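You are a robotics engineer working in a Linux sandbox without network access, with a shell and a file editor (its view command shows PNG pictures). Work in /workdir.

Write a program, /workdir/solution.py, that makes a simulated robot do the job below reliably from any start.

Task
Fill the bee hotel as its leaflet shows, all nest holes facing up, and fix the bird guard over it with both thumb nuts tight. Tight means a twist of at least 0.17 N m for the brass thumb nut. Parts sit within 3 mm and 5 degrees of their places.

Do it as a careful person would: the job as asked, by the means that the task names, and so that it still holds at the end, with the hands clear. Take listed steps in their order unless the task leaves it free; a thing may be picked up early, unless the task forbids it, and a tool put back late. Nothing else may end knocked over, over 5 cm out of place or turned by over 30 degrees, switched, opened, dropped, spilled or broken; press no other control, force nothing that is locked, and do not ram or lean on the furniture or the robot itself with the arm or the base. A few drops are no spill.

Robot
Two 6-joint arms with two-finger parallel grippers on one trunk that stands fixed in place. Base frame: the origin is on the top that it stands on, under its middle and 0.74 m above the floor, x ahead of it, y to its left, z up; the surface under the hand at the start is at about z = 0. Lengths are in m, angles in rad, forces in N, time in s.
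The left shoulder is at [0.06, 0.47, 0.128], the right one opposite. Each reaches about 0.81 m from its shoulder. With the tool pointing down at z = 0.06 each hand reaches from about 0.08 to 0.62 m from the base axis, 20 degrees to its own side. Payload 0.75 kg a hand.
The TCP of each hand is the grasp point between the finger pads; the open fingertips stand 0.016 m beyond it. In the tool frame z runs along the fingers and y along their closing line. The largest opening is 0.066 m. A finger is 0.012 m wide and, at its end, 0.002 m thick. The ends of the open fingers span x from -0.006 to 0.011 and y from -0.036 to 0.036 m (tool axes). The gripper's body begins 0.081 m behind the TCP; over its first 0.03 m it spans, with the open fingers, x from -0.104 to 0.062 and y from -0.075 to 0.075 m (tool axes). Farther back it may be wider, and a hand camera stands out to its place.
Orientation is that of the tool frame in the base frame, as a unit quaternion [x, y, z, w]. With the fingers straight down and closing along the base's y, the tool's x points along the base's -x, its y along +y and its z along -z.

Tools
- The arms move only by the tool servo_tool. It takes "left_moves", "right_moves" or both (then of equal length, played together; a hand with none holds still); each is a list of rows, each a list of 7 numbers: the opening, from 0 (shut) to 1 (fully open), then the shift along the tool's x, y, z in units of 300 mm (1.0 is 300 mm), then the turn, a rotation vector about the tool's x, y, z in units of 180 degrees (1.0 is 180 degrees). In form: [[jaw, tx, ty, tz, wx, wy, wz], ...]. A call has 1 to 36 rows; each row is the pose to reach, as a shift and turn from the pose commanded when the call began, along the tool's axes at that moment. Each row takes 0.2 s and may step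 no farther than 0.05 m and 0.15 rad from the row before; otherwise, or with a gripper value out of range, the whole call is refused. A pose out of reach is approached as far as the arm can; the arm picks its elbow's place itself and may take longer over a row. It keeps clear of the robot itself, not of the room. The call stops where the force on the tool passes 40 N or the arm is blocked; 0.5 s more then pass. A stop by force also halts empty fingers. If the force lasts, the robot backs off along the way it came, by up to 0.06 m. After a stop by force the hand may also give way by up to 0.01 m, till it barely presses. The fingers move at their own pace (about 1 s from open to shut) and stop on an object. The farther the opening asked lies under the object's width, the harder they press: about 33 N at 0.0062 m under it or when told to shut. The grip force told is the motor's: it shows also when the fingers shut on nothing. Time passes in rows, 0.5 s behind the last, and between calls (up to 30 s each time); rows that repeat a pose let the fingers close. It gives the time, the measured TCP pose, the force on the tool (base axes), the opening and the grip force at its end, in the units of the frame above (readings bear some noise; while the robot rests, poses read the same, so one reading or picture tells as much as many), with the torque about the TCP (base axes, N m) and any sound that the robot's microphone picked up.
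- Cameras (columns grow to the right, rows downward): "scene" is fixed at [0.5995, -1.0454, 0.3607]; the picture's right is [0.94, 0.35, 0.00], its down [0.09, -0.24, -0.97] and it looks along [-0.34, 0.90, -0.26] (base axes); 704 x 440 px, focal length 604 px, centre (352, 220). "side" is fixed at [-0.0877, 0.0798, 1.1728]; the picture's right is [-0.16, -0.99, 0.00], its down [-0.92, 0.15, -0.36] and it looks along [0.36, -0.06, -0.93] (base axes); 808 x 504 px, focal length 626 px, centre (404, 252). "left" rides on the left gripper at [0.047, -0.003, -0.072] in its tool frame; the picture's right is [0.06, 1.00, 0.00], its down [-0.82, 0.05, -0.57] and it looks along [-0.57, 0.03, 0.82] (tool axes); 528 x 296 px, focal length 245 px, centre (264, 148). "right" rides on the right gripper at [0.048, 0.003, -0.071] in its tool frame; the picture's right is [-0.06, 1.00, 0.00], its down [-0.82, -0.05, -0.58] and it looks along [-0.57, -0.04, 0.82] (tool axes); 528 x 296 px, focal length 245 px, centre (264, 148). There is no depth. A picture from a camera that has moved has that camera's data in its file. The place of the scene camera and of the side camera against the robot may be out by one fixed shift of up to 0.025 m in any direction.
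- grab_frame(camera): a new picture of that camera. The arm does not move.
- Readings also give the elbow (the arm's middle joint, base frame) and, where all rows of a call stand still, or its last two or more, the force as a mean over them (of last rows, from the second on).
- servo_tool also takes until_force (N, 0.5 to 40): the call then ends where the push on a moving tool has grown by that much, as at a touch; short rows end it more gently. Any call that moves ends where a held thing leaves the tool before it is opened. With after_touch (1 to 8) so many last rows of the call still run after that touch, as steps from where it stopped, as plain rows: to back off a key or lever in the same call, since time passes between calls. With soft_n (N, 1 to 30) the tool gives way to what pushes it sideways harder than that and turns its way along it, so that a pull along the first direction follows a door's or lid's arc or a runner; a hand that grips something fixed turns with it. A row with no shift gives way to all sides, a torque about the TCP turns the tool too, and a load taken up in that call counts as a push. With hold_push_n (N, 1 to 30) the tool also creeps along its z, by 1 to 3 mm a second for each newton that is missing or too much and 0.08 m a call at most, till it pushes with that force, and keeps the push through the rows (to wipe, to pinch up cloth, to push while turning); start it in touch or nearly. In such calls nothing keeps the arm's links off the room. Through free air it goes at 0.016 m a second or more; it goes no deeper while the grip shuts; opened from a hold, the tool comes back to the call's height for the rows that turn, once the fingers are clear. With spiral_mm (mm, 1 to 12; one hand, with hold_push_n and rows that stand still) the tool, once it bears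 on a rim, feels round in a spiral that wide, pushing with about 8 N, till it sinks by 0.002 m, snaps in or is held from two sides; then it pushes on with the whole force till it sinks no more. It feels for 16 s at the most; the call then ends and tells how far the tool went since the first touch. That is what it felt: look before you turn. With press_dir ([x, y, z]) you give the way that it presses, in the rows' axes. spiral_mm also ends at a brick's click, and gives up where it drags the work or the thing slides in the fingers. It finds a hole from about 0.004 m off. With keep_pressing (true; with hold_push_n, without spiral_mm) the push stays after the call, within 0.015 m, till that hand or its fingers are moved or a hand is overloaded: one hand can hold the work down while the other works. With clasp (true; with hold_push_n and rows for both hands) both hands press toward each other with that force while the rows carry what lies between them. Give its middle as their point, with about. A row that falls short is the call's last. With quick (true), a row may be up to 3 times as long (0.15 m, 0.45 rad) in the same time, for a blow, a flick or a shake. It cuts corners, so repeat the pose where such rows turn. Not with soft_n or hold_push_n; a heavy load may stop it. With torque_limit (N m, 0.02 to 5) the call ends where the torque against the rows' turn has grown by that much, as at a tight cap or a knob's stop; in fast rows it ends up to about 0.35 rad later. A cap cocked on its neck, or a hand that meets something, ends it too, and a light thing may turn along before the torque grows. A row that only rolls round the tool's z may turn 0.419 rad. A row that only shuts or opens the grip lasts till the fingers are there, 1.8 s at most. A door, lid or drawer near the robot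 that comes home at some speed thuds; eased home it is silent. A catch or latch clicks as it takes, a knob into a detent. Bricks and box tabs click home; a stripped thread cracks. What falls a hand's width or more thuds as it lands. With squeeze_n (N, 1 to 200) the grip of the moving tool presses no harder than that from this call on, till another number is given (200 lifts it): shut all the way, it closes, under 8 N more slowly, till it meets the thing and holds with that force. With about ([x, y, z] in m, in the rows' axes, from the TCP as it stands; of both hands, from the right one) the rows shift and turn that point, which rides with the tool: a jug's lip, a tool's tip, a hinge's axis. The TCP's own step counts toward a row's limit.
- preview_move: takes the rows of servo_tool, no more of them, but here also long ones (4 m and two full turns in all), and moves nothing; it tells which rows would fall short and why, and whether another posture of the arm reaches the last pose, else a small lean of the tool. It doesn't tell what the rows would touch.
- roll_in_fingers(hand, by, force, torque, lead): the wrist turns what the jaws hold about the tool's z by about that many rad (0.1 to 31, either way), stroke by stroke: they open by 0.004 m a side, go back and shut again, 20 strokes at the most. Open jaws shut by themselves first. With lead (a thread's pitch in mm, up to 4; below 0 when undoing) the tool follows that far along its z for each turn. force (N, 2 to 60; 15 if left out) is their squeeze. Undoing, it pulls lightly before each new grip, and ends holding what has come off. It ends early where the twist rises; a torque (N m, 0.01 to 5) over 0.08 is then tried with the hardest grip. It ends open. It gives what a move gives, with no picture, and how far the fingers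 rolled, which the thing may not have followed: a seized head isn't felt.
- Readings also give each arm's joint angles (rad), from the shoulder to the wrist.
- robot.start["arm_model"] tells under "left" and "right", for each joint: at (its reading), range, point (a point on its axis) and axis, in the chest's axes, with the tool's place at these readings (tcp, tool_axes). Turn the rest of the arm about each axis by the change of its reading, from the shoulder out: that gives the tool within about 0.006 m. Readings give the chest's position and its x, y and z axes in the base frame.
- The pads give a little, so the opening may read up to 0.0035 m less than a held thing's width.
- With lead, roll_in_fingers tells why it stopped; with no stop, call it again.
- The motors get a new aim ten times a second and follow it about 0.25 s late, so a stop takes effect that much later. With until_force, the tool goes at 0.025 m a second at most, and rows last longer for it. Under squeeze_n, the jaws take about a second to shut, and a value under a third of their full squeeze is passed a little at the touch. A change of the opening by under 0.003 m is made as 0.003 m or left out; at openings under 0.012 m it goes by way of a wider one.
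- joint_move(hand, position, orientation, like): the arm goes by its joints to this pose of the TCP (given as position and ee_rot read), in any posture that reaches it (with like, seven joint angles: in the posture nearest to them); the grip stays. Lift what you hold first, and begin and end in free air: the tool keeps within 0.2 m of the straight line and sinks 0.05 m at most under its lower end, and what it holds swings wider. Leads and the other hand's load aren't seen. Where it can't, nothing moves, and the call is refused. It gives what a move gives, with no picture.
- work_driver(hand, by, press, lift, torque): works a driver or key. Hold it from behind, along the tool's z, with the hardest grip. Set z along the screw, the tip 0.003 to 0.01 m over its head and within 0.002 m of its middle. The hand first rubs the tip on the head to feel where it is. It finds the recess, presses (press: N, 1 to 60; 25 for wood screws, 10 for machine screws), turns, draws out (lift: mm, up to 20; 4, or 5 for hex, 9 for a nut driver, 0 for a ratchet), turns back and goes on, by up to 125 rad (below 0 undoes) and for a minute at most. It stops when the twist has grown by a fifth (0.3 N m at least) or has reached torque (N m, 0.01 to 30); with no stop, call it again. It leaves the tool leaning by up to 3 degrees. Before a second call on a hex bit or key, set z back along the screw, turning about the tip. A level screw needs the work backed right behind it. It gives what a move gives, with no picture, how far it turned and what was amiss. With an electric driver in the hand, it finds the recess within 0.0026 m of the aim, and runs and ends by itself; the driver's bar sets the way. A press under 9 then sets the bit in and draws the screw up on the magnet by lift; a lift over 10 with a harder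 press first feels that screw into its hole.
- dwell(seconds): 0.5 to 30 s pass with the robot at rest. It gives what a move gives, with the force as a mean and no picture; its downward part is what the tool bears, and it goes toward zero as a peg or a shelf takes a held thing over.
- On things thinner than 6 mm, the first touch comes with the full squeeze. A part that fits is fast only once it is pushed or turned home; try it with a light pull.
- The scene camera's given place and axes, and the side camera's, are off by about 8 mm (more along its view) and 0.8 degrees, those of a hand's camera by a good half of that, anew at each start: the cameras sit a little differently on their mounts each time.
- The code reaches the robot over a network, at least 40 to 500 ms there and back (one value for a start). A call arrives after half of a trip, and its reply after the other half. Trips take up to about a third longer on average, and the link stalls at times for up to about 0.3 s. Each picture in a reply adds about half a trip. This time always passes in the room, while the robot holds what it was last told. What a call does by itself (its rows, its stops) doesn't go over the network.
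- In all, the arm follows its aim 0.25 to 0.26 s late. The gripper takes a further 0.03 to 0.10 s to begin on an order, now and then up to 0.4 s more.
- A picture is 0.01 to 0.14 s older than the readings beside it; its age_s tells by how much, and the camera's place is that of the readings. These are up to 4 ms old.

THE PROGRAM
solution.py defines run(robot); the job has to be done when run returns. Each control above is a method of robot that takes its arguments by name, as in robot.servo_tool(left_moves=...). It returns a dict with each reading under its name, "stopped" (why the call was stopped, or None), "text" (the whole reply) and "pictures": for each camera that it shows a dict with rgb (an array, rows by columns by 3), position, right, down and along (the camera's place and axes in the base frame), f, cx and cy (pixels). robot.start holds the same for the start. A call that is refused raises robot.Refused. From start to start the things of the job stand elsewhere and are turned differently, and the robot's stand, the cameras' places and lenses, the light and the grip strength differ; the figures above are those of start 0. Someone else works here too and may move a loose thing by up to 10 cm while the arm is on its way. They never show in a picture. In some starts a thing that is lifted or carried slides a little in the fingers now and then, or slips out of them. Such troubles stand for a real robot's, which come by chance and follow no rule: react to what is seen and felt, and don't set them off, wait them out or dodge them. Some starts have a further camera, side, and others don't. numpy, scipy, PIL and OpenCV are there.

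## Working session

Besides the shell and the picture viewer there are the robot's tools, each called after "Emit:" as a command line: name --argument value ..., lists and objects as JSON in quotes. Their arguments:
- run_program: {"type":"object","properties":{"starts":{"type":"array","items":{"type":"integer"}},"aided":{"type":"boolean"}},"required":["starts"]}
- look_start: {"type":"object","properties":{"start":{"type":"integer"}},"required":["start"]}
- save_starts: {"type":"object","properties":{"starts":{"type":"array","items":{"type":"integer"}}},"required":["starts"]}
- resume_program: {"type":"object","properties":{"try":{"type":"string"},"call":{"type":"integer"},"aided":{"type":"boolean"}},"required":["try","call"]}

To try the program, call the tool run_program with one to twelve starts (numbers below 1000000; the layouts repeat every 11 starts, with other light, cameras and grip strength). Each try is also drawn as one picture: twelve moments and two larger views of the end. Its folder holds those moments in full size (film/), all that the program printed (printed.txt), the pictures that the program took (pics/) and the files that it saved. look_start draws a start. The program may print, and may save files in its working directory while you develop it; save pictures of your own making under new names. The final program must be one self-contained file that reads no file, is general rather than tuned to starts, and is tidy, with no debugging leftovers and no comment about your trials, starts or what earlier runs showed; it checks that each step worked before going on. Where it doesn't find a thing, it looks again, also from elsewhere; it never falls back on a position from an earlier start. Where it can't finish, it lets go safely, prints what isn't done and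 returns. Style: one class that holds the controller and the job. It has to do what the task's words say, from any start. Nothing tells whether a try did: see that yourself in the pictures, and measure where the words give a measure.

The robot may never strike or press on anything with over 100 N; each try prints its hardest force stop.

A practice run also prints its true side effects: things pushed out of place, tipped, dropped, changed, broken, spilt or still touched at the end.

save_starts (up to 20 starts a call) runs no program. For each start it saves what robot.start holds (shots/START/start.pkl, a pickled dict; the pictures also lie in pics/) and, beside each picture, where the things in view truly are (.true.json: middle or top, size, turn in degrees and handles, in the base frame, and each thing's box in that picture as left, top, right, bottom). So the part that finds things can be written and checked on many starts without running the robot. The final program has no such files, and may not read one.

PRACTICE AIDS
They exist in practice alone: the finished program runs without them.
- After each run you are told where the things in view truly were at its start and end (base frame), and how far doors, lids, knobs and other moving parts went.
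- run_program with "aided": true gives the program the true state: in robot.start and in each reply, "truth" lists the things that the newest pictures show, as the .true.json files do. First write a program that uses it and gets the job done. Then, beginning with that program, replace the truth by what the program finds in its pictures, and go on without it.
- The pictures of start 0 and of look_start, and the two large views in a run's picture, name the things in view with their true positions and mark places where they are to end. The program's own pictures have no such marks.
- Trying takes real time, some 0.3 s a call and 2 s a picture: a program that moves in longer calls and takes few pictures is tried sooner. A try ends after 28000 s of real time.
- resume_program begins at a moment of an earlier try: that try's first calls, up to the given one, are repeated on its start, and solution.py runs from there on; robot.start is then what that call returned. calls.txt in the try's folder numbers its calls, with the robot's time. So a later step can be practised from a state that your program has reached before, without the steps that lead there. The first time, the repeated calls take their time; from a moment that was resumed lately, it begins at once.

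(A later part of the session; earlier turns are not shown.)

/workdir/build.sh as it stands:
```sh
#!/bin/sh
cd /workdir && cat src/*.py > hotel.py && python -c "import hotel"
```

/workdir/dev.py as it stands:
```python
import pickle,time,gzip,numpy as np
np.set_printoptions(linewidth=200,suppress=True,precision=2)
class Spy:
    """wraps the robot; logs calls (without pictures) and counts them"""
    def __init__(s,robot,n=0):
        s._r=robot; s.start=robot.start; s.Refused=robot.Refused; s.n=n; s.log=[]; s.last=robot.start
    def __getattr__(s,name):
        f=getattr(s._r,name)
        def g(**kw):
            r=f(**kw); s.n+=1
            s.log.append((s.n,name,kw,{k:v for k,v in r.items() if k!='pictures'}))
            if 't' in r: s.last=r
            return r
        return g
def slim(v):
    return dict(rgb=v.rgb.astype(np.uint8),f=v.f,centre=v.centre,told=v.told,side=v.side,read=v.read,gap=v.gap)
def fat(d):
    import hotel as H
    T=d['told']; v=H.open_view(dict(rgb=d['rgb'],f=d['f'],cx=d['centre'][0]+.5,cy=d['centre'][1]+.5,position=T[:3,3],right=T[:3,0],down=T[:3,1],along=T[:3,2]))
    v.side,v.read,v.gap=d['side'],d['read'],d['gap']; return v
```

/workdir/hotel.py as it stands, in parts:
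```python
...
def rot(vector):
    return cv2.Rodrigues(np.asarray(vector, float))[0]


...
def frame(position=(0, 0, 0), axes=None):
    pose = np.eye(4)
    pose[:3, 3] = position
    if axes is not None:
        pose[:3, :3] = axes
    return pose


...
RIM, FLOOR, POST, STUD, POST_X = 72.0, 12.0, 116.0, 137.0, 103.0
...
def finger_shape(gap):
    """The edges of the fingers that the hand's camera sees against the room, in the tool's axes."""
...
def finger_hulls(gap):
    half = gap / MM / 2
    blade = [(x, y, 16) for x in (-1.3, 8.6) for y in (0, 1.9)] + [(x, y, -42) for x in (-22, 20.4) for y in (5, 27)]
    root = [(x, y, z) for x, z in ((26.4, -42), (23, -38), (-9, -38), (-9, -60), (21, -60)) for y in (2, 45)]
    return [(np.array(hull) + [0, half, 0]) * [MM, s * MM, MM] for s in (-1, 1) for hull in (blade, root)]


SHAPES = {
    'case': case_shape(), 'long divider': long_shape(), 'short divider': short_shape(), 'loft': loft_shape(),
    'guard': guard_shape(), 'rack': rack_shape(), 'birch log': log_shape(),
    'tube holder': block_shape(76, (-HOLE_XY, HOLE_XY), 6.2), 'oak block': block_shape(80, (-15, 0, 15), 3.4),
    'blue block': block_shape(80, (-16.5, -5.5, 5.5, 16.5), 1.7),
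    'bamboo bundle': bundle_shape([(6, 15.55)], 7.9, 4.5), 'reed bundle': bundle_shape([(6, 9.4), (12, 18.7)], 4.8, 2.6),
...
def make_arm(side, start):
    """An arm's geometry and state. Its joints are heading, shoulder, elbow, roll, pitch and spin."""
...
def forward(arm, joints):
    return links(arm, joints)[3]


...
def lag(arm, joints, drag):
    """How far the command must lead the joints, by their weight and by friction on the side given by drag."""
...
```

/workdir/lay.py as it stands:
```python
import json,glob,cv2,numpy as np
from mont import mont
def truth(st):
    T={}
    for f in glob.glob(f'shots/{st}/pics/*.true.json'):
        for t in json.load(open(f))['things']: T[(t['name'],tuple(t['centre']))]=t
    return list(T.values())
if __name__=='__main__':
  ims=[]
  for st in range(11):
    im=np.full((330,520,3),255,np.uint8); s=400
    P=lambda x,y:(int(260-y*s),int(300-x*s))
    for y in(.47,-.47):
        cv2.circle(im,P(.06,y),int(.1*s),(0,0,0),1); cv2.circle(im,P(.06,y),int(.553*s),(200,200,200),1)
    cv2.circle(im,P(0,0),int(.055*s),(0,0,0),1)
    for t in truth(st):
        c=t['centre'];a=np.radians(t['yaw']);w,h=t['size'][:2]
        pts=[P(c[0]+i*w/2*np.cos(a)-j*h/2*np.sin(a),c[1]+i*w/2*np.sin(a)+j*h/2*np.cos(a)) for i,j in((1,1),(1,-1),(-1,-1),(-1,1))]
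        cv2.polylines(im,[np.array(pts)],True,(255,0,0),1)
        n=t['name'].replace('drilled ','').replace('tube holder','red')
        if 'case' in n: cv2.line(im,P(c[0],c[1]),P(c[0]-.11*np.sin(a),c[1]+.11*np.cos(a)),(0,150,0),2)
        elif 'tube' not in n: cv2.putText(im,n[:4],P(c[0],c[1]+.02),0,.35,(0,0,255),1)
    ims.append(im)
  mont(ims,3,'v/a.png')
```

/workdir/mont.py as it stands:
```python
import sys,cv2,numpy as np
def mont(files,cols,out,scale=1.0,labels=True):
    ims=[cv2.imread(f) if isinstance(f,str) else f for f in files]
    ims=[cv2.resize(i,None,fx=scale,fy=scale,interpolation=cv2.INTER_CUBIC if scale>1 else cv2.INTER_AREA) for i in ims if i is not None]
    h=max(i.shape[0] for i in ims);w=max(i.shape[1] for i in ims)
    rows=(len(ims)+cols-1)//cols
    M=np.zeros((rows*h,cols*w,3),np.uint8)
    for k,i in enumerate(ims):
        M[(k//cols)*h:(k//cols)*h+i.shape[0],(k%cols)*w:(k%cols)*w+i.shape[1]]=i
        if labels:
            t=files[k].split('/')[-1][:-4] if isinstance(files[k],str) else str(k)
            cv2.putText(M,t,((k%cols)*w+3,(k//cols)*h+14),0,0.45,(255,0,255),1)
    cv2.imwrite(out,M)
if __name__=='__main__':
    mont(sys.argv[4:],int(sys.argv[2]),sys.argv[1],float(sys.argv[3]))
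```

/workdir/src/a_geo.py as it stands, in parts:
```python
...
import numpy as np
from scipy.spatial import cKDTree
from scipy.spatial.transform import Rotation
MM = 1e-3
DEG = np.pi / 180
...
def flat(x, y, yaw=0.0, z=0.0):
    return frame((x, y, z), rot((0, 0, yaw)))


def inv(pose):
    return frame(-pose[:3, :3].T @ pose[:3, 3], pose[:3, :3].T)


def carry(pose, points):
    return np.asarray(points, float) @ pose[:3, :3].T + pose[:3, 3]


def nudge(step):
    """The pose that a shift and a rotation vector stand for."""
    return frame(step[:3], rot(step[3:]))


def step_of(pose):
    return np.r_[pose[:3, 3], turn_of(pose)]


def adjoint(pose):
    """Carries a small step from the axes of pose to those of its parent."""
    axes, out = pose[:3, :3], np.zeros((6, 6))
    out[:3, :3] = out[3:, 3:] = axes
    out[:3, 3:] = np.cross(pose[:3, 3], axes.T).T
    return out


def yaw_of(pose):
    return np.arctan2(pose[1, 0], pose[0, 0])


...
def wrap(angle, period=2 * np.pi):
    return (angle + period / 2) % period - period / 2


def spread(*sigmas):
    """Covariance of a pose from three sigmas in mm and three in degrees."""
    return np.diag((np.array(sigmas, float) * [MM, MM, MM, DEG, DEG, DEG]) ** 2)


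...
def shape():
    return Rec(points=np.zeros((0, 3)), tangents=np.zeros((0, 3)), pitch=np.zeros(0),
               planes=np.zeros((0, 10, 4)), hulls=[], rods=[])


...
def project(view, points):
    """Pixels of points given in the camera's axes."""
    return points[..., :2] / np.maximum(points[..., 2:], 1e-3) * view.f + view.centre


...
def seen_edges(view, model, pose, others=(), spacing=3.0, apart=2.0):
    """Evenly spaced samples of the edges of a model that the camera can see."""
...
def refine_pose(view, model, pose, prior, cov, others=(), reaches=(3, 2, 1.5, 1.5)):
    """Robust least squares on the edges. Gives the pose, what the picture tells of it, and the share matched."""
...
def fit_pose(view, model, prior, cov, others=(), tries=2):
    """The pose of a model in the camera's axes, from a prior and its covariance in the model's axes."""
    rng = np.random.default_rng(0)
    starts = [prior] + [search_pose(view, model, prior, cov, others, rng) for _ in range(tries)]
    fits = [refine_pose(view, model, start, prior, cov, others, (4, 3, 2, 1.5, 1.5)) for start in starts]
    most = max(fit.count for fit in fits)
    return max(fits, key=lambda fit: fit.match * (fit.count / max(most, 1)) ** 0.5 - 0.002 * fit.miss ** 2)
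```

View /workdir/v/a.png

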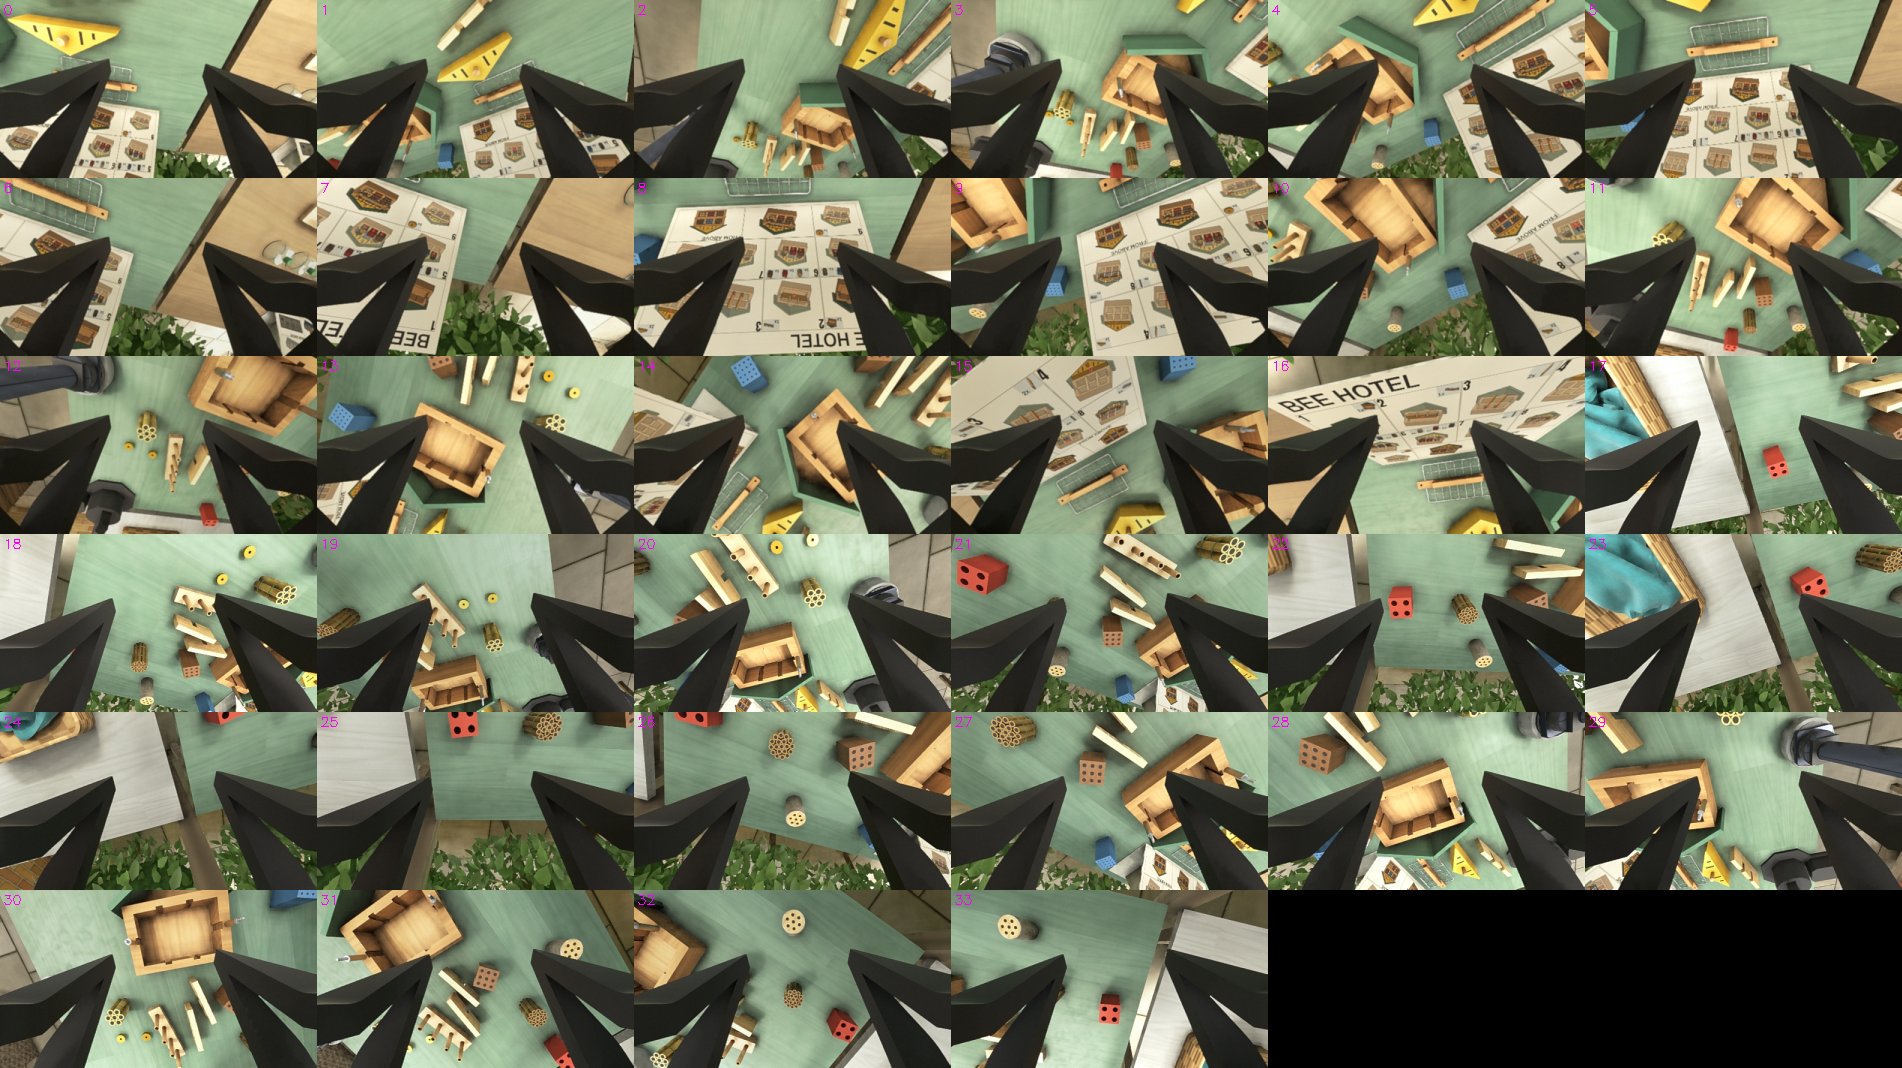

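```bash
cd /workdir && sed -i 's/^from scipy.spatial import cKDTree/from scipy.optimize import least_squares\nfrom scipy.spatial import cKDTree/' src/a_geo.py && cat > src/d_find.py <<'E'


# ---------------------------------------------------------------- calibration

def mask_fingers(view, camera):
    free = np.ones(view.free.shape, np.uint8)
    for hull in finger_hulls(view.gap):
        pixels = project(view, carry(inv(camera), hull))
        cv2.fillConvexPoly(free, cv2.convexHull(pixels.round().astype(np.int32)), 0)
    view.free, view.fields = cv2.erode(free, np.ones((5, 5), np.uint8)).astype(np.float32), {}


def sighting(fit, floor, **facts):
    """A fit together with the weights of its six errors."""
    cov = np.linalg.inv(fit.info + 1e-3 * np.eye(6)) + floor
    return Rec(pose=fit.pose, root=np.linalg.cholesky(np.linalg.inv(cov)).T, **facts)


def sight_fingers(arm, views):
    """Finds the tool in the camera's axes from the mean of several pictures, in which the room is blurred away."""
    view = Rec(**vars(views[0]))
    view.smooth = np.mean([each.smooth for each in views], 0)
    view.free, view.fields = np.ones_like(view.free), {}
    prior = inv(arm.told_camera)
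    lever = adjoint(arm.told_camera)
    fit = fit_pose(view, finger_shape(view.gap), prior, lever @ spread(4, 4, 4, 0.4, 0.4, 0.4) @ lever.T, tries=6)
    return sighting(fit, spread(0.2, 0.1, 0.3, 0.2, 0.2, 0.2), side=arm.side, read=None, match=fit.match)


def apply_calibration(arms, state):
    """The state holds the case's x, y and yaw, then each arm's joint offsets and its camera's shift."""
    for arm, own in zip(arms, state[3:].reshape(2, 12)):
        arm.offsets, arm.camera = own[:6], arm.told_camera @ nudge(own[6:])


def case_in_view(arms, state, side, read):
    index = side == 'right'
    own = state[3 + 12 * index:15 + 12 * index]
    camera = arms[index].told_camera @ nudge(own[6:])
    if read is None:
        return inv(camera)
    return inv(forward(arms[index], read + own[:6]) @ camera) @ flat(*state[:3])


def solve_calibration(arms, state, sightings):
    """The state that best explains the sightings, and its covariance."""
    centre = np.r_[state[:3], np.zeros(24)]
    width = np.r_[0.1, 0.1, 0.3, np.tile([2.2 * DEG] * 6 + [4 * MM] * 3 + [0.4 * DEG] * 3, 2)]

    def errors(x):
        parts = [seen.root @ step_of(inv(seen.pose) @ case_in_view(arms, x, seen.side, seen.read)) for seen in sightings]
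        return np.concatenate([part / (1 + part @ part / 25) ** 0.25 for part in parts] + [(x - centre) / width])

    result = least_squares(errors, state, x_scale=width, method='lm', ftol=1e-4)
    return result.x, np.linalg.inv(result.jac.T @ result.jac)


def expect_case(arms, state, cov, view):
    pose = case_in_view(arms, state, view.side, view.read)
    rates = np.array([step_of(inv(pose) @ case_in_view(arms, state + step, view.side, view.read)) / 1e-5
                      for step in 1e-5 * np.eye(len(state))]).T
    return pose, rates @ cov @ rates.T + spread(1, 1, 1, 0.3, 0.3, 0.3)


# ---------------------------------------------------------------- finding things in level slices of the room

def make_grid(low, high, pitch):
    return Rec(origin=np.array(low, float), pitch=pitch, size=tuple(int(n) for n in np.ceil(np.subtract(high, low) / pitch)))


def level_slice(view, height, grid):
    """What a picture shows of the level plane at this height, and how well it shows each place."""
    back = inv(view.camera)
    lens = np.array([[view.f, 0, view.centre[0]], [0, view.f, view.centre[1]], [0, 0, 1]])
    warp = lens @ np.c_[back[:3, :2] * grid.pitch, carry(back, np.r_[grid.origin, height])]
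    flags = cv2.INTER_LINEAR | cv2.WARP_INVERSE_MAP
    image = cv2.warpPerspective(view.rgb, warp, grid.size, flags=flags, borderMode=cv2.BORDER_REPLICATE)
    x, y = np.arange(grid.size[0], dtype=np.float32)[None], np.arange(grid.size[1], dtype=np.float32)[:, None]
    ahead = warp[2, 0] * x + warp[2, 1] * y + warp[2, 2] > 0.02
    free = cv2.erode(((cv2.warpPerspective(view.free, warp, grid.size, flags=flags) > 0.99) & ahead).astype(np.uint8), None)
    eye = view.camera[:3, 3] - np.r_[grid.origin, height]
    upright = eye[2] ** 2 / ((x * grid.pitch - eye[0]) ** 2 + (y * grid.pitch - eye[1]) ** 2 + eye[2] ** 2)
    return image, (free * upright ** 2 * (upright > 0.25)).astype(np.float32)


def slice_edges(image):
    image = cv2.GaussianBlur(image, (0, 0), 0.6)
    gx, gy = cv2.Sobel(image, cv2.CV_32F, 1, 0) / 8, cv2.Sobel(image, cv2.CV_32F, 0, 1) / 8
    xx, yy, xy = (np.einsum('ijk,ijk->ij', a, b) for a, b in ((gx, gx), (gy, gy), (gx, gy)))
    return np.dstack([xx - yy, 2 * xy]) / (xx + yy + 10 ** 2)[..., None]


def match_outline(field, grid, model, height, yaws, count):
    """The likeliest level poses of a model, judged by its edges at this height."""
    level = (np.abs(model.points[:, 2] - height) < 0.5 * MM) & (np.abs(model.tangents[:, 2]) < 0.1)
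    points, tangents, weight = model.points[level], model.tangents[level], model.pitch[level] / model.pitch[level].sum()
    half = int(np.hypot(*points[:, :2].T).max() / grid.pitch) + 2
    channels = cv2.split(field)
    best, best_yaw = np.full(field.shape[:2], -1.0, np.float32), np.zeros(field.shape[:2])
    for yaw in yaws:
        cells = (carry(flat(0, 0, yaw), points) / grid.pitch + half).round().astype(int)
        angle = 2 * (np.arctan2(tangents[:, 1], tangents[:, 0]) + yaw)
        score = 0
        for channel, part in zip(channels, (np.cos(angle), np.sin(angle))):
            kernel = np.zeros((2 * half + 1,) * 2, np.float32)
            np.add.at(kernel, (cells[:, 1], cells[:, 0]), -part * weight)
            score = score + cv2.filter2D(channel, -1, kernel, borderType=cv2.BORDER_CONSTANT)
        best_yaw[score > best] = yaw
        best = np.maximum(best, score)
    rows, columns = np.nonzero(best == cv2.dilate(best, np.ones((9, 9), np.uint8)))
    order = np.argsort(-best[rows, columns])[:count]
    return [Rec(score=best[r, c], pose=flat(*(grid.origin + grid.pitch * np.array([c, r])), best_yaw[r, c]))
            for r, c in zip(rows[order], columns[order])]
E
./build.sh; cat > t1.py <<'E'
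import sys,time
from hotel import *
from dev import *
from lay import truth
def load(st,run='008'):
    D=pickle.load(open(f'runs/{run}_start{st}/survey.pkl','rb'))
    return [make_arm(h,D['start']) for h in('left','right')],[fat(v) for v in D['views']]
def tcase(st):
    t=[t for t in truth(st%11) if 'case' in t['name']][0]; return flat(*t['centre'][:2],t['yaw']*DEG)@flat(0,-0.038)
if __name__=='__main__':
  for st in range(11):
    arms,V=load(st); t0=time.time(); S=[]
    for a in arms:
        s=sight_fingers(a,[v for v in V if v.side==a.side]); S.append(s); a.camera=inv(s.pose)
    t1=time.time(); grid=make_grid((0,-0.35),(0.7,0.45),0.005); C=[]
    for i,v in enumerate(V):
        a=arms[v.side=='right']; mask_fingers(v,a.camera); v.camera=forward(a,v.read)@a.camera
        im,w=level_slice(v,0.072,grid); f=cv2.GaussianBlur(slice_edges(im)*(w>0.1)[...,None],(0,0),0.8)
        for c in match_outline(f,grid,SHAPES['case'],0.072,np.arange(0,180,6)*DEG,1): c.i=i; C.append(c)
    C.sort(key=lambda c:-c.score); T=tcase(st)
    print(st,np.round([s.match for s in S],2),'%.1f %.1f'%(t1-t0,time.time()-t1),' '.join('%d:%.2f(%d,%d)'%(c.i,c.score,np.linalg.norm(c.pose[:2,3]-T[:2,3])*1000,wrap(yaw_of(c.pose)-yaw_of(T),np.pi)/DEG) for c in C[:9]))
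E
python t1.py
```

```text
0 [1. 1.] 0.2 2.6 30:0.60(4,-1) 13:0.59(28,-1) 11:0.46(30,-1) 3:0.45(46,-1) 28:0.45(11,-1) 2:0.36(70,-8) 20:0.36(11,-1) 12:0.33(19,-8) 1:0.33(323,-1)
1 [1. 1.] 0.2 2.6 13:0.45(6,0) 2:0.42(12,-6) 3:0.42(8,-6) 29:0.35(17,0) 28:0.34(20,6) 4:0.33(4,0) 1:0.32(9,-6) 20:0.26(16,6) 30:0.26(21,0)
2 [1. 1.] 0.2 2.6 13:0.61(5,0) 28:0.60(17,0) 4:0.48(7,0) 30:0.46(13,0) 3:0.40(12,0) 20:0.40(24,0) 14:0.39(8,0) 29:0.33(21,0) 10:0.33(7,0)
3 [1. 1.] 0.2 2.6 13:0.55(14,0) 3:0.49(23,0) 28:0.48(28,0) 4:0.42(11,0) 2:0.41(23,0) 30:0.41(10,0) 20:0.36(27,0) 11:0.35(18,0) 14:0.34(11,0)
4 [1. 1.] 0.2 2.7 30:0.47(26,0) 13:0.44(7,0) 11:0.44(7,0) 28:0.41(23,0) 14:0.39(7,0) 10:0.36(7,0) 27:0.35(23,0) 4:0.34(11,0) 3:0.31(32,0)
5 [1. 1.] 0.2 2.6 30:0.51(16,0) 13:0.49(10,0) 11:0.47(6,0) 3:0.46(10,0) 20:0.45(18,0) 28:0.44(11,0) 12:0.42(10,0) 29:0.42(10,0) 2:0.32(13,0)
6 [1. 1.] 0.2 2.6 30:0.45(19,1) 1:0.41(224,85) 11:0.39(15,1) 28:0.38(28,1) 14:0.37(12,1) 13:0.37(16,1) 10:0.36(10,1) 4:0.33(204,85) 20:0.29(43,-9)
7 [1. 1.] 0.2 2.6 30:0.60(11,0) 13:0.56(6,-5) 28:0.55(11,0) 3:0.44(45,0) 20:0.44(15,0) 2:0.41(60,0) 11:0.41(25,-5) 29:0.39(15,0) 4:0.31(36,-5)
8 [1. 1.] 0.2 2.6 30:0.64(7,0) 28:0.58(8,0) 13:0.54(15,0) 11:0.48(19,0) 20:0.45(14,0) 29:0.38(12,0) 27:0.37(7,0) 31:0.36(7,0) 14:0.36(18,0)
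9 [1. 1.] 0.2 2.6 28:0.48(7,-4) 14:0.43(13,1) 13:0.42(13,1) 30:0.41(5,1) 4:0.38(17,1) 3:0.38(10,1) 1:0.35(244,85) 19:0.33(163,-27) 10:0.32(13,1)
10 [1. 1.] 0.2 2.6 13:0.43(6,1) 31:0.42(12,-5) 11:0.41(1,1) 14:0.41(1,1) 27:0.41(36,1) 28:0.39(23,1) 10:0.39(1,1) 30:0.38(17,1) 1:0.34(322,-11)
```

```bash
cd /workdir && cat >> src/d_find.py <<'E'


def first_sight_of_case(arms, views):
    """A rough pose of the case, and the views in the order of how well they show it."""
    grid = make_grid((0, -0.35), (0.7, 0.45), 0.005)
    guesses = []
    for view in views:
        image, weight = level_slice(view, RIM * MM, grid)
        field = cv2.GaussianBlur(slice_edges(image) * (weight > 0.1)[..., None], (0, 0), 0.8)
        guesses.append(match_outline(field, grid, SHAPES['case'], RIM * MM, np.arange(0, 180, 6) * DEG, 1)[0])
        guesses[-1].view = view

    def agree(a, b):
        step = step_of(inv(a.pose) @ b.pose)
        return np.linalg.norm(step[:2]) < 0.07 and abs(wrap(step[5], np.pi)) < 15 * DEG

    lead = max(guesses, key=lambda a: a.score ** 3 + sum(b.score ** 3 for b in guesses if agree(a, b)))
    guesses.sort(key=lambda guess: -guess.score - agree(guess, lead))
    ways = []
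    for yaw in (yaw_of(lead.pose), yaw_of(lead.pose) + np.pi):
        merit = 0
        for guess in guesses[:4]:
            pose = flat(*guess.pose[:2, 3], yaw + wrap(yaw_of(guess.pose) - yaw, np.pi))
            fit = fit_pose(guess.view, SHAPES['case'], inv(guess.view.camera) @ pose, spread(6, 6, 10, 3, 3, 3), tries=3)
            merit += (fit.match - 0.4) * fit.count
        ways.append((merit, yaw))
    return np.r_[lead.pose[:2, 3], max(ways)[1]], [guess.view for guess in guesses]


def calibrate(arms, state, sightings, views):
    """Takes in the views of the case one by one, so that each narrows the search in the next."""
    state, cov = solve_calibration(arms, state, sightings)
    for view in views + views:
        if any(seen.read is view.read for seen in sightings):
            continue
        pose, doubt = expect_case(arms, state, cov, view)
        if len(seen_edges(view, SHAPES['case'], pose).index) < 90:
            continue
        if not any(seen.read is not None for seen in sightings):
            doubt = spread(20, 20, 12, 3, 3, 4)
        fit = fit_pose(view, SHAPES['case'], pose, doubt, tries=2 if doubt[0, 0] < (4 * MM) ** 2 else 8)
        if fit.match > 0.62 and fit.count > 80:
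            sightings.append(sighting(fit, spread(0.3, 0.3, 0.3, 0.08, 0.08, 0.08), side=view.side, read=view.read))
            state, cov = solve_calibration(arms, state, sightings)
    apply_calibration(arms, state)
    return state, cov
E
./build.sh; cat > t2.py <<'E'
from t1 import *
def calib(st,run='008',show=True):
    arms,V=load(st,run); t0=time.time(); S=[]
    for a in arms:
        s=sight_fingers(a,[v for v in V if v.side==a.side]); S.append(s); a.camera=inv(s.pose)
    for v in V:
        a=arms[v.side=='right']; mask_fingers(v,a.camera); v.camera=forward(a,v.read)@a.camera
    c,order=first_sight_of_case(arms,V); t1=time.time()
    x,cov=calibrate(arms,np.r_[c,np.zeros(24)],S,order)
    for v in V:
        a=arms[v.side=='right']; v.camera=forward(a,v.read+a.offsets)@a.camera
    if show:
      E=np.array([step_of(inv(s.pose)@case_in_view(arms,x,s.side,s.read)) for s in S]); chi=[np.linalg.norm(s.root@e) for s,e in zip(S,E)]
      print(st,'%.1f %.1f'%(t1-t0,time.time()-t1),[sum(s.side==h for s in S)-1 for h in('left','right')],'case err',step_of(inv(tcase(st))@flat(*x[:3]))[[0,1,5]]*[1000,1000,57.3],'med',np.median(np.abs(E[2:]),0)*[1e3,1e3,1e3,57,57,57],'chi',np.round([chi[0],chi[1],np.median(chi),max(chi)],1))
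      print('    off',x[3:9]/DEG,x[15:21]/DEG,'sd',np.sqrt(np.diag(cov))[3:9]/DEG)
    return arms,V,x
if __name__=='__main__':
  for st in range(11):
    arms,V,x=calib(st); pickle.dump((arms,x),open(f'runs/008_start{st}/cal.pkl','wb'))
E
python t2.py
```

```text
0 4.4 5.5 [9, 12] case err [ 3.57  6.72 -0.75] med [0.24 0.27 0.34 0.11 0.04 0.05] chi [0.4 0.8 1.4 2.6]
    off [-0.96  0.15 -0.52  0.96 -3.42 -3.47] [-1.92 -0.3   0.19  2.63  0.01 -0.98] sd [0.06 0.09 0.16 0.06 0.11 0.2 ]
1 4.1 4.6 [10, 7] case err [ 1.41 -1.94 -0.08] med [0.2  0.35 0.21 0.05 0.09 0.07] chi [0.9 0.9 1.4 4.6]
    off [ 0.3  -0.33  0.38  0.07  0.25 -2.37] [-1.22 -0.41  0.29  3.88  0.45  0.1 ] sd [0.07 0.09 0.13 0.06 0.1  0.21]
2 4.1 4.8 [13, 7] case err [-0.04 -1.61  0.88] med [0.11 0.19 0.18 0.09 0.06 0.03] chi [1.  0.8 1.  2.5]
    off [ 1.17 -0.32  0.21 -1.91  0.77  0.19] [ 1.05  0.18 -0.08 -1.82 -1.37  1.3 ] sd [0.06 0.08 0.12 0.05 0.09 0.2 ]
3 4.1 7.1 [12, 10] case err [-5.67 -1.34  0.43] med [0.47 0.71 0.46 0.26 0.05 0.07] chi [2.4 0.9 3.4 9.6]
    off [-0.29 -0.18  0.29  2.68  0.77 -0.22] [-1.04 -0.36 -0.23  3.46 -0.62 -2.1 ] sd [0.06 0.09 0.15 0.05 0.11 0.21]
4 4.2 6.5 [12, 11] case err [ 0.67 -1.41 -0.14] med [0.38 0.14 0.26 0.06 0.19 0.11] chi [1.3 1.1 1.8 4.5]
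    off [-0.88 -0.03  0.01  1.55 -1.12 -0.51] [-2.3  -0.25 -0.39  3.9   3.23 -1.03] sd [0.06 0.07 0.13 0.05 0.1  0.2 ]
5 4.0 4.6 [9, 9] case err [-4.25 -1.37 -0.71] med [0.17 0.11 0.09 0.08 0.1  0.02] chi [0.7 1.3 1.  2.6]
    off [-0.73  0.03 -0.05  1.39  0.55 -0.32] [-0.13  0.37 -0.12 -0.08  1.89 -1.72] sd [0.06 0.08 0.14 0.06 0.1  0.2 ]
6 4.1 5.9 [12, 10] case err [-0.16 -6.8   1.36] med [0.29 0.33 0.2  0.07 0.14 0.05] chi [1.6 1.3 1.8 2.9]
    off [ 1.23 -0.28  0.1  -0.21  2.2  -1.41] [-0.03 -0.19  0.11  2.68 -2.32 -0.2 ] sd [0.06 0.08 0.13 0.05 0.1  0.2 ]
7 4.2 6.3 [12, 9] case err [-0.01  0.64  0.18] med [0.28 0.49 0.28 0.07 0.17 0.11] chi [1.3 1.5 2.2 6.2]
    off [-1.85 -0.04  0.38  4.85 -1.5  -4.85] [ 0.89  0.03  0.29 -1.88 -1.45 -0.16] sd [0.06 0.09 0.14 0.05 0.1  0.2 ]
8 4.7 7.0 [12, 11] case err [ 1.23 -3.47  0.74] med [0.35 0.36 0.31 0.14 0.08 0.12] chi [1.8 0.9 2.4 4.2]
    off [ 1.65  0.22 -0.58 -3.54  2.48 -0.04] [ 0.66 -0.21  0.08 -1.26 -0.25 -0.1 ] sd [0.05 0.08 0.14 0.04 0.1  0.2 ]
9 4.4 5.5 [12, 8] case err [ 0.11 -0.81  0.62] med [0.28 0.29 0.32 0.05 0.09 0.05] chi [1.8 1.1 1.6 3.1]
    off [ 1.24 -0.25  0.34 -2.99 -0.3  -0.31] [ 0.4  -0.04  0.24 -0.71 -0.69 -1.87] sd [0.06 0.08 0.13 0.05 0.1  0.2 ]
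10 4.2 6.6 [12, 12] case err [ 2.86 -4.55  0.19] med [0.22 0.42 0.25 0.14 0.1  0.09] chi [1.  1.1 1.8 3.4]
    off [ 0.55 -0.07  0.07  0.12  0.4   0.12] [-0.23 -0.41  0.32  1.95 -1.96 -1.39] sd [0.05 0.08 0.14 0.04 0.1  0.2 ]
```

```bash
cd /workdir && cat > t3.py <<'E'
from t1 import *
from mont import mont
def ready(st,run='008'):
    _,V=load(st,run); arms,x=pickle.load(open(f'runs/{run}_start{st}/cal.pkl','rb'))
    for v in V:
        a=arms[v.side=='right']; mask_fingers(v,a.camera); v.camera=forward(a,v.read+a.offsets)@a.camera
    return arms,V,x
if __name__=='__main__':
    arms,V,x=ready(int(sys.argv[1])); del V[15:17]
    grid=make_grid((0.0,-0.66),(0.76,0.62),0.0016); out=[]
    for z in(0.08,0.06,0.008):
        S=0;W=1e-3;F=0
        for v in V:
            im,w=level_slice(v,z,grid); w=w**2; S=S+im*w[...,None]; W=W+w; F=F+slice_edges(im)*w[...,None]
        M=(S/W[...,None])[:,:,::-1]; F=np.linalg.norm(F/W[...,None],axis=2)
        out+=[np.rot90(M.transpose(1,0,2),2).astype(np.uint8),np.rot90(np.dstack([F*255]*3).transpose(1,0,2),2).astype(np.uint8)]
    mont(out,2,'v/a.png')
E
python t3.py 4
```

```text
(no output)
```

View /workdir/v/a.png

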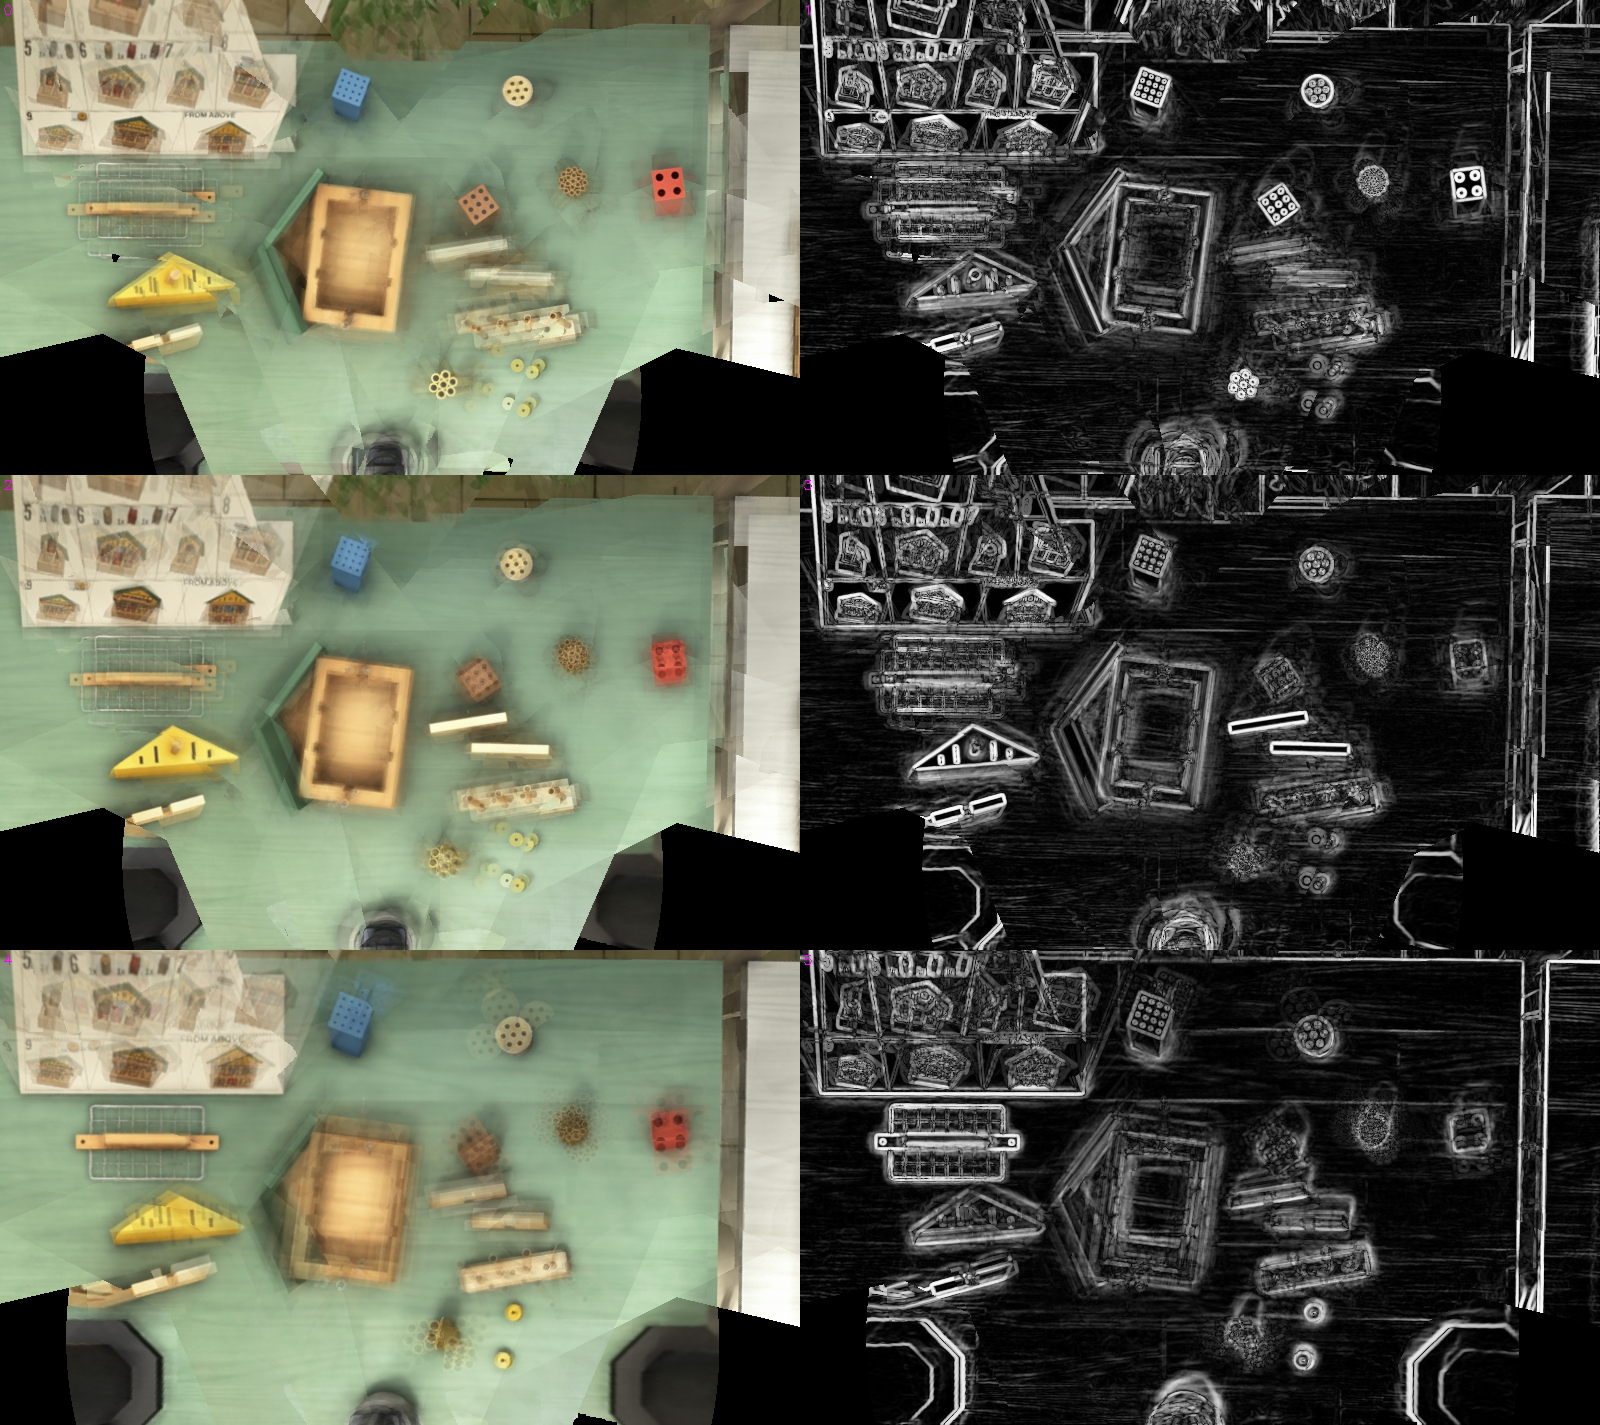

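```bash
cd /workdir && cat >> src/d_find.py <<'E'


def merged_slice(views, height, grid):
    """The mean colours and edges of several pictures at one height. Only what lies at that height stays sharp."""
    colours, edges, total = 0, 0, np.full(grid.size[::-1], 1e-3, np.float32)
    for view in views:
        image, weight = level_slice(view, height, grid)
        weight = weight ** 1.5
        colours, edges, total = colours + image * weight[..., None], edges + slice_edges(image) * weight[..., None], total + weight
    return colours / total[..., None], edges / total[..., None]


def settle_pose(views, model, pose, others=(), most=5):
    """Moves a level pose onto the edges in the views that show it best. Gives it with the share of edges matched."""
    def shown(view):
        return len(seen_edges(view, model, inv(view.camera) @ pose, seen_from(view, others)).index)

    views = sorted(views, key=lambda view: np.linalg.norm(view.camera[:3, 3] - pose[:3, 3]))[:3 * most]
    views = sorted(views, key=shown)[-most:]
    for doubt, reaches in ((spread(2, 2, 0.7, 0.3, 0.3, 3), (3, 2, 1.5)), (spread(1, 1, 1, 0.3, 0.3, 1), (2, 1.5))):
        priors = [inv(view.camera) @ pose for view in views]
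        fits = [refine_pose(view, model, prior, prior, doubt, seen_from(view, others), reaches) for view, prior in zip(views, priors)]
        weights = np.array([fit.match ** 2 * fit.count for fit in fits]) + 1e-6
        step = np.average([step_of(inv(prior) @ fit.pose) for prior, fit in zip(priors, fits)], 0, weights)
        pose = pose @ flat(step[0], step[1], step[5])
    return pose, sum(fit.match * fit.count for fit in fits) / (sum(fit.count for fit in fits) + 8)


def seen_from(view, things):
    return [(thing.model, inv(view.camera) @ thing.pose) for thing in things]
E
./build.sh; cat > t4.py <<'E'
from t3 import *
K={'long divider':(60,180,2,.002),'short divider':(60,180,3,.002),'loft':(55,360,2.5,.002),'guard':(6,180,2,.002),'rack':(22,180,2.5,.002),
'tube holder':(76,90,5,.00125),'oak block':(80,90,5,.00125),'blue block':(80,90,5,.00125),'birch log':(80,60,7.5,.00125),'bamboo bundle':(80,60,6,.00125),'reed bundle':(80,60,5,.00125),'nut':(10,1,1,.00125)}
NM={'loft':'lacewing loft','guard':'bird guard','rack':'card nest tube'}
for st in map(int,sys.argv[1:]):
    arms,V,x=ready(st); del V[15:17]; t0=time.time(); cache={}; TR=truth(st); print('start',st)
    for k,(z,per,step,p) in K.items():
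        g=make_grid((0.03,-0.66),(0.76,0.62),p)
        if (z,p) not in cache: cache[z,p]=merged_slice(V,z*MM,g)
        col,F=cache[z,p]
        C=match_outline(F,g,SHAPES[k],z*MM,np.arange(0,per,step)*DEG,4); s=''
        T=np.array([t['centre'][:2] for t in TR if NM.get(k,k) in t['name']]).reshape(-1,2)
        if k=='rack': T=T.mean(0)[None]
        for c in C:
            P,m=settle_pose(V,SHAPES[k],c.pose)
            d=(P[:2,3]-T)[np.argmin(np.linalg.norm(P[:2,3]-T,axis=1))]*1000 if len(T) else P[:2,3]*1000
            s+=' %.2f/%.2f'%(c.score,m)+('(%.0f,%.0f)'%tuple(d) if np.linalg.norm(d)<25 or k=='nut' else '')
        print('  %-6s'%k[:6],s)
    print('  time %.0f'%(time.time()-t0))
E
python t4.py 4 1 0
```

```text
start 4
  long d  0.56/0.89(2,1) 0.51/0.66 0.49/0.48 0.48/0.59
  short   0.93/0.94(-3,-1) 0.91/0.96(-3,0) 0.70/0.74 0.66/0.47
  loft    0.84/0.89(-7,-1) 0.28/0.23 0.28/0.33 0.28/0.26
  guard   0.66/0.92(2,-1) 0.65/0.64 0.65/0.62 0.52/0.66
  rack    0.78/0.90(-4,1) 0.58/0.52 0.51/0.45 0.49/0.54
  tube h  0.73/0.97(-6,-4) 0.37/0.68 0.37/0.76 0.31/0.39
  oak bl  0.81/0.93(-2,-1) 0.46/0.56 0.45/0.79 0.43/0.53(-11,11)
  blue b  0.71/0.94(1,-2) 0.42/0.71 0.42/0.59 0.40/0.57(10,-6)
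  birch   0.70/0.91(-2,-4) 0.38/0.47 0.36/0.42 0.34/0.43
  bamboo  0.87/0.91(-2,2) 0.51/0.54(10,13) 0.51/0.62(14,-2) 0.50/0.62(-13,-10)
  reed b  0.44/0.91(-4,-3) 0.24/0.46 0.23/0.47 0.23/0.43
  nut     0.66/0.80(179,-205) 0.66/0.81(103,-187) 0.48/0.53(452,486) 0.45/0.49(450,281)
  time 17
start 1
  long d  0.83/0.93(-3,1) 0.54/0.37 0.51/0.72 0.48/0.36
  short   0.85/0.78(-1,2) 0.83/0.73(-3,1) 0.73/0.40 0.72/0.42
  loft    0.80/0.88(-12,2) 0.38/0.57(0,-2) 0.30/0.38 0.27/0.36
  guard   0.67/0.90(-3,2) 0.55/0.41 0.51/0.49 0.49/0.44
  rack    0.76/0.80(-1,1) 0.68/0.57 0.50/0.55 0.49/0.57
  tube h  0.78/0.72(-3,2) 0.43/0.68 0.35/0.69 0.30/0.34
  oak bl  0.75/0.92(-4,2) 0.44/0.53(-5,-13) 0.43/0.52(-19,4) 0.41/0.51(11,1)
  blue b  0.59/0.94(-1,2) 0.37/0.71 0.32/0.54 0.32/0.55(8,7)
  birch   0.83/0.79(-3,2) 0.36/0.53 0.36/0.45 0.32/0.54
  bamboo  0.83/0.85(-3,2) 0.52/0.50(1,-13) 0.52/0.46(-18,6) 0.52/0.52(-14,-9)
  reed b  0.50/0.86(-3,2) 0.27/0.47 0.24/0.42 0.24/0.46
  nut     0.61/0.63(93,-91) 0.52/0.54(381,-292) 0.48/0.56(433,484) 0.44/0.53(451,280)
  time 16
start 0
  long d  0.85/0.93(13,-0) 0.53/0.59 0.52/0.85 0.52/0.57
  short   0.92/0.93(-0,-2) 0.91/0.95(3,-2) 0.75/0.90 0.71/0.70
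  loft    0.82/0.89(4,-4) 0.30/0.40 0.28/0.33 0.26/0.33
  guard   0.63/0.87(12,-6) 0.46/0.42 0.46/0.44 0.46/0.36
  rack    0.79/0.85(5,0) 0.48/0.67 0.45/0.61 0.45/0.40
  tube h  0.90/0.96(-2,-5) 0.36/0.66 0.35/0.42 0.32/0.71
  oak bl  0.81/0.95(2,-6) 0.47/0.54 0.45/0.52(16,-2) 0.45/0.53(-13,-9)
  blue b  0.72/0.96(5,-7) 0.44/0.50(1,-16) 0.43/0.56(-4,-2) 0.42/0.59
  birch   0.90/0.89(9,-7) 0.41/0.42 0.39/0.51 0.34/0.37
  bamboo  0.93/0.91(-1,-4) 0.55/0.51(12,4) 0.54/0.62(-15,3) 0.54/0.55(-1,-20)
  reed b  0.65/0.93(2,-4) 0.29/0.45 0.29/0.51 0.28/0.47
  nut     0.77/0.59(167,-366) 0.63/0.73(399,-252) 0.49/0.57(461,361) 0.44/0.54(480,157)
  time 16
```

```bash
cd /workdir && cat > t5.py <<'E'
from t2 import *
import hotel
def ext(st,run,free):
    arms,V=load(st,run); S=[]
    for a in arms:
        s=sight_fingers(a,[v for v in V if v.side==a.side]); S.append(s); a.camera=inv(s.pose)
    for v in V:
        a=arms[v.side=='right']; mask_fingers(v,a.camera); v.camera=forward(a,v.read)@a.camera
    c,order=first_sight_of_case(arms,V); x,cov=calibrate(arms,np.r_[c,np.zeros(24)],S,order); T=tcase(st)
    for a in arms:
        mine=[s for s in S if s.side==a.side]; up,fo,ha=a.upper,a.fore,a.hand; o=''
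        for name,wid in free:
            w=np.r_[[2.2*DEG]*6,[4*MM]*3,[.4*DEG]*3,wid]
            def err(y):
                a.upper,a.fore,a.hand=up+y[17],fo+y[18],ha+y[19]; cam=a.told_camera@nudge(y[6:12]); B=frame(a.shoulder+y[12:15],rot((y[15],y[16],0)))@frame(-a.shoulder)
                def P(s):
                    if s.read is None: return inv(cam)
                    l=lag(a,s.read,0*s.read); return inv(B@forward(a,s.read+y[:6]+np.array([0,y[20]*l[1],y[21]*np.cos(s.read[1]+s.read[2]-np.pi/2)*0.01,0,y[22]*l[4],0]))@cam)@T
                return np.concatenate([s.root@step_of(inv(s.pose)@P(s)) for s in mine]+[y/w])
            r=least_squares(err,np.zeros(23),x_scale=w,method='lm'); y=r.x
            print(st,a.side[0],name,'chi2/n %.1f'%(2*r.cost/len(mine)),'off',y[:6]/DEG,'base',y[12:15]*1e3,y[15:17]/DEG,'len',y[17:20]*1e3,'flex',y[20:])
e=1e-6
for st in map(int,sys.argv[2:]): ext(st,sys.argv[1],[('xy  ',[.02,.02]+[e]*9),('base',[.02]*3+[.02]*2+[e]*6),('len ',[.02,.02,e,e,e]+[.004]*3+[e]*3),('flex',[.02,.02]+[e]*6+[1]*3)])
E
python t5.py 008 0 5
```

```text
0 l xy   chi2/n 2.9 off [-0.34  0.2  -0.56  0.98 -3.52 -3.53] base [-12.8   1.4   0. ] [-0.  0.] len [ 0.  0. -0.] flex [ 0.  0. -0.]
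0 l base chi2/n 1.6 off [-0.41 -0.03 -0.13  1.06 -3.87 -3.58] base [-12.7    1.63   3.26] [0.17 0.29] len [ 0.  0. -0.] flex [ 0. -0. -0.]
0 l len  chi2/n 2.1 off [-0.34  0.23 -0.6   0.99 -3.38 -3.54] base [-13.36   2.03  -0.  ] [-0.  0.] len [0.47 1.4  0.35] flex [-0.  0.  0.]
0 l flex chi2/n 2.4 off [-0.35  0.6  -1.22  1.   -3.32 -3.55] base [-13.1   1.8   0. ] [-0.  0.] len [ 0.  0. -0.] flex [0.17 0.53 0.1 ]
0 r xy   chi2/n 1.4 off [-1.1  -0.29  0.2   2.64 -0.05 -0.96] base [-0.63 -0.7   0.  ] [0. 0.] len [ 0.  0. -0.] flex [ 0.  0. -0.]
0 r base chi2/n 0.9 off [-1.05 -0.16  0.44  2.58 -0.27 -0.94] base [-0.63 -0.94  1.75] [0.14 0.06] len [ 0.  0. -0.] flex [ 0. -0. -0.]
0 r len  chi2/n 1.0 off [-1.1  -0.22  0.44  2.63 -0.31 -0.97] base [-0.99 -1.01 -0.  ] [0. 0.] len [ 0.36  0.16 -1.76] flex [-0. -0. -0.]
0 r flex chi2/n 1.2 off [-1.1  -0.27  0.03  2.62 -0.14 -0.96] base [-0.74 -0.83  0.  ] [0. 0.] len [ 0.  0. -0.] flex [ 0.01  0.2  -0.54]
5 l xy   chi2/n 1.5 off [-0.02  0.03 -0.05  1.39  0.55 -0.32] base [-1.6  -0.78  0.  ] [0. 0.] len [ 0.  0. -0.] flex [-0.  0. -0.]
5 l base chi2/n 1.4 off [-0.03 -0.06 -0.01  1.4   0.53 -0.32] base [-1.53 -0.81  0.29] [0.07 0.07] len [ 0. -0.  0.] flex [-0. -0. -0.]
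5 l len  chi2/n 1.4 off [-0.02  0.05 -0.08  1.39  0.58 -0.31] base [-1.64 -0.74  0.  ] [0. 0.] len [ 0.26 -0.02  0.2 ] flex [-0. -0. -0.]
5 l flex chi2/n 1.4 off [-0.02 -0.03 -0.05  1.39  0.5  -0.32] base [-1.59 -0.81  0.  ] [0. 0.] len [ 0.  0. -0.] flex [-0.03  0.08 -0.14]
5 r xy   chi2/n 3.7 off [ 0.58  0.37 -0.11 -0.07  1.88 -1.72] base [ 9.98 -0.68  0.  ] [-0. -0.] len [ 0.  0. -0.] flex [ 0.  0. -0.]
5 r base chi2/n 1.2 off [ 0.39  0.48  0.27  0.1   1.5  -1.8 ] base [ 8.87 -1.01  2.36] [-0.1  -0.37] len [ 0.  0. -0.] flex [ 0.  0. -0.]
5 r len  chi2/n 3.5 off [ 0.58  0.41  0.02 -0.08  1.76 -1.72] base [ 9.8  -1.03 -0.  ] [-0. -0.] len [ 0.28  0.2  -0.92] flex [-0.  0.  0.]
5 r flex chi2/n 3.7 off [ 0.58  0.51 -0.52 -0.08  1.96 -1.72] base [ 9.9  -0.82  0.  ] [-0. -0.] len [ 0.  0. -0.] flex [0.05 0.5  0.03]
```

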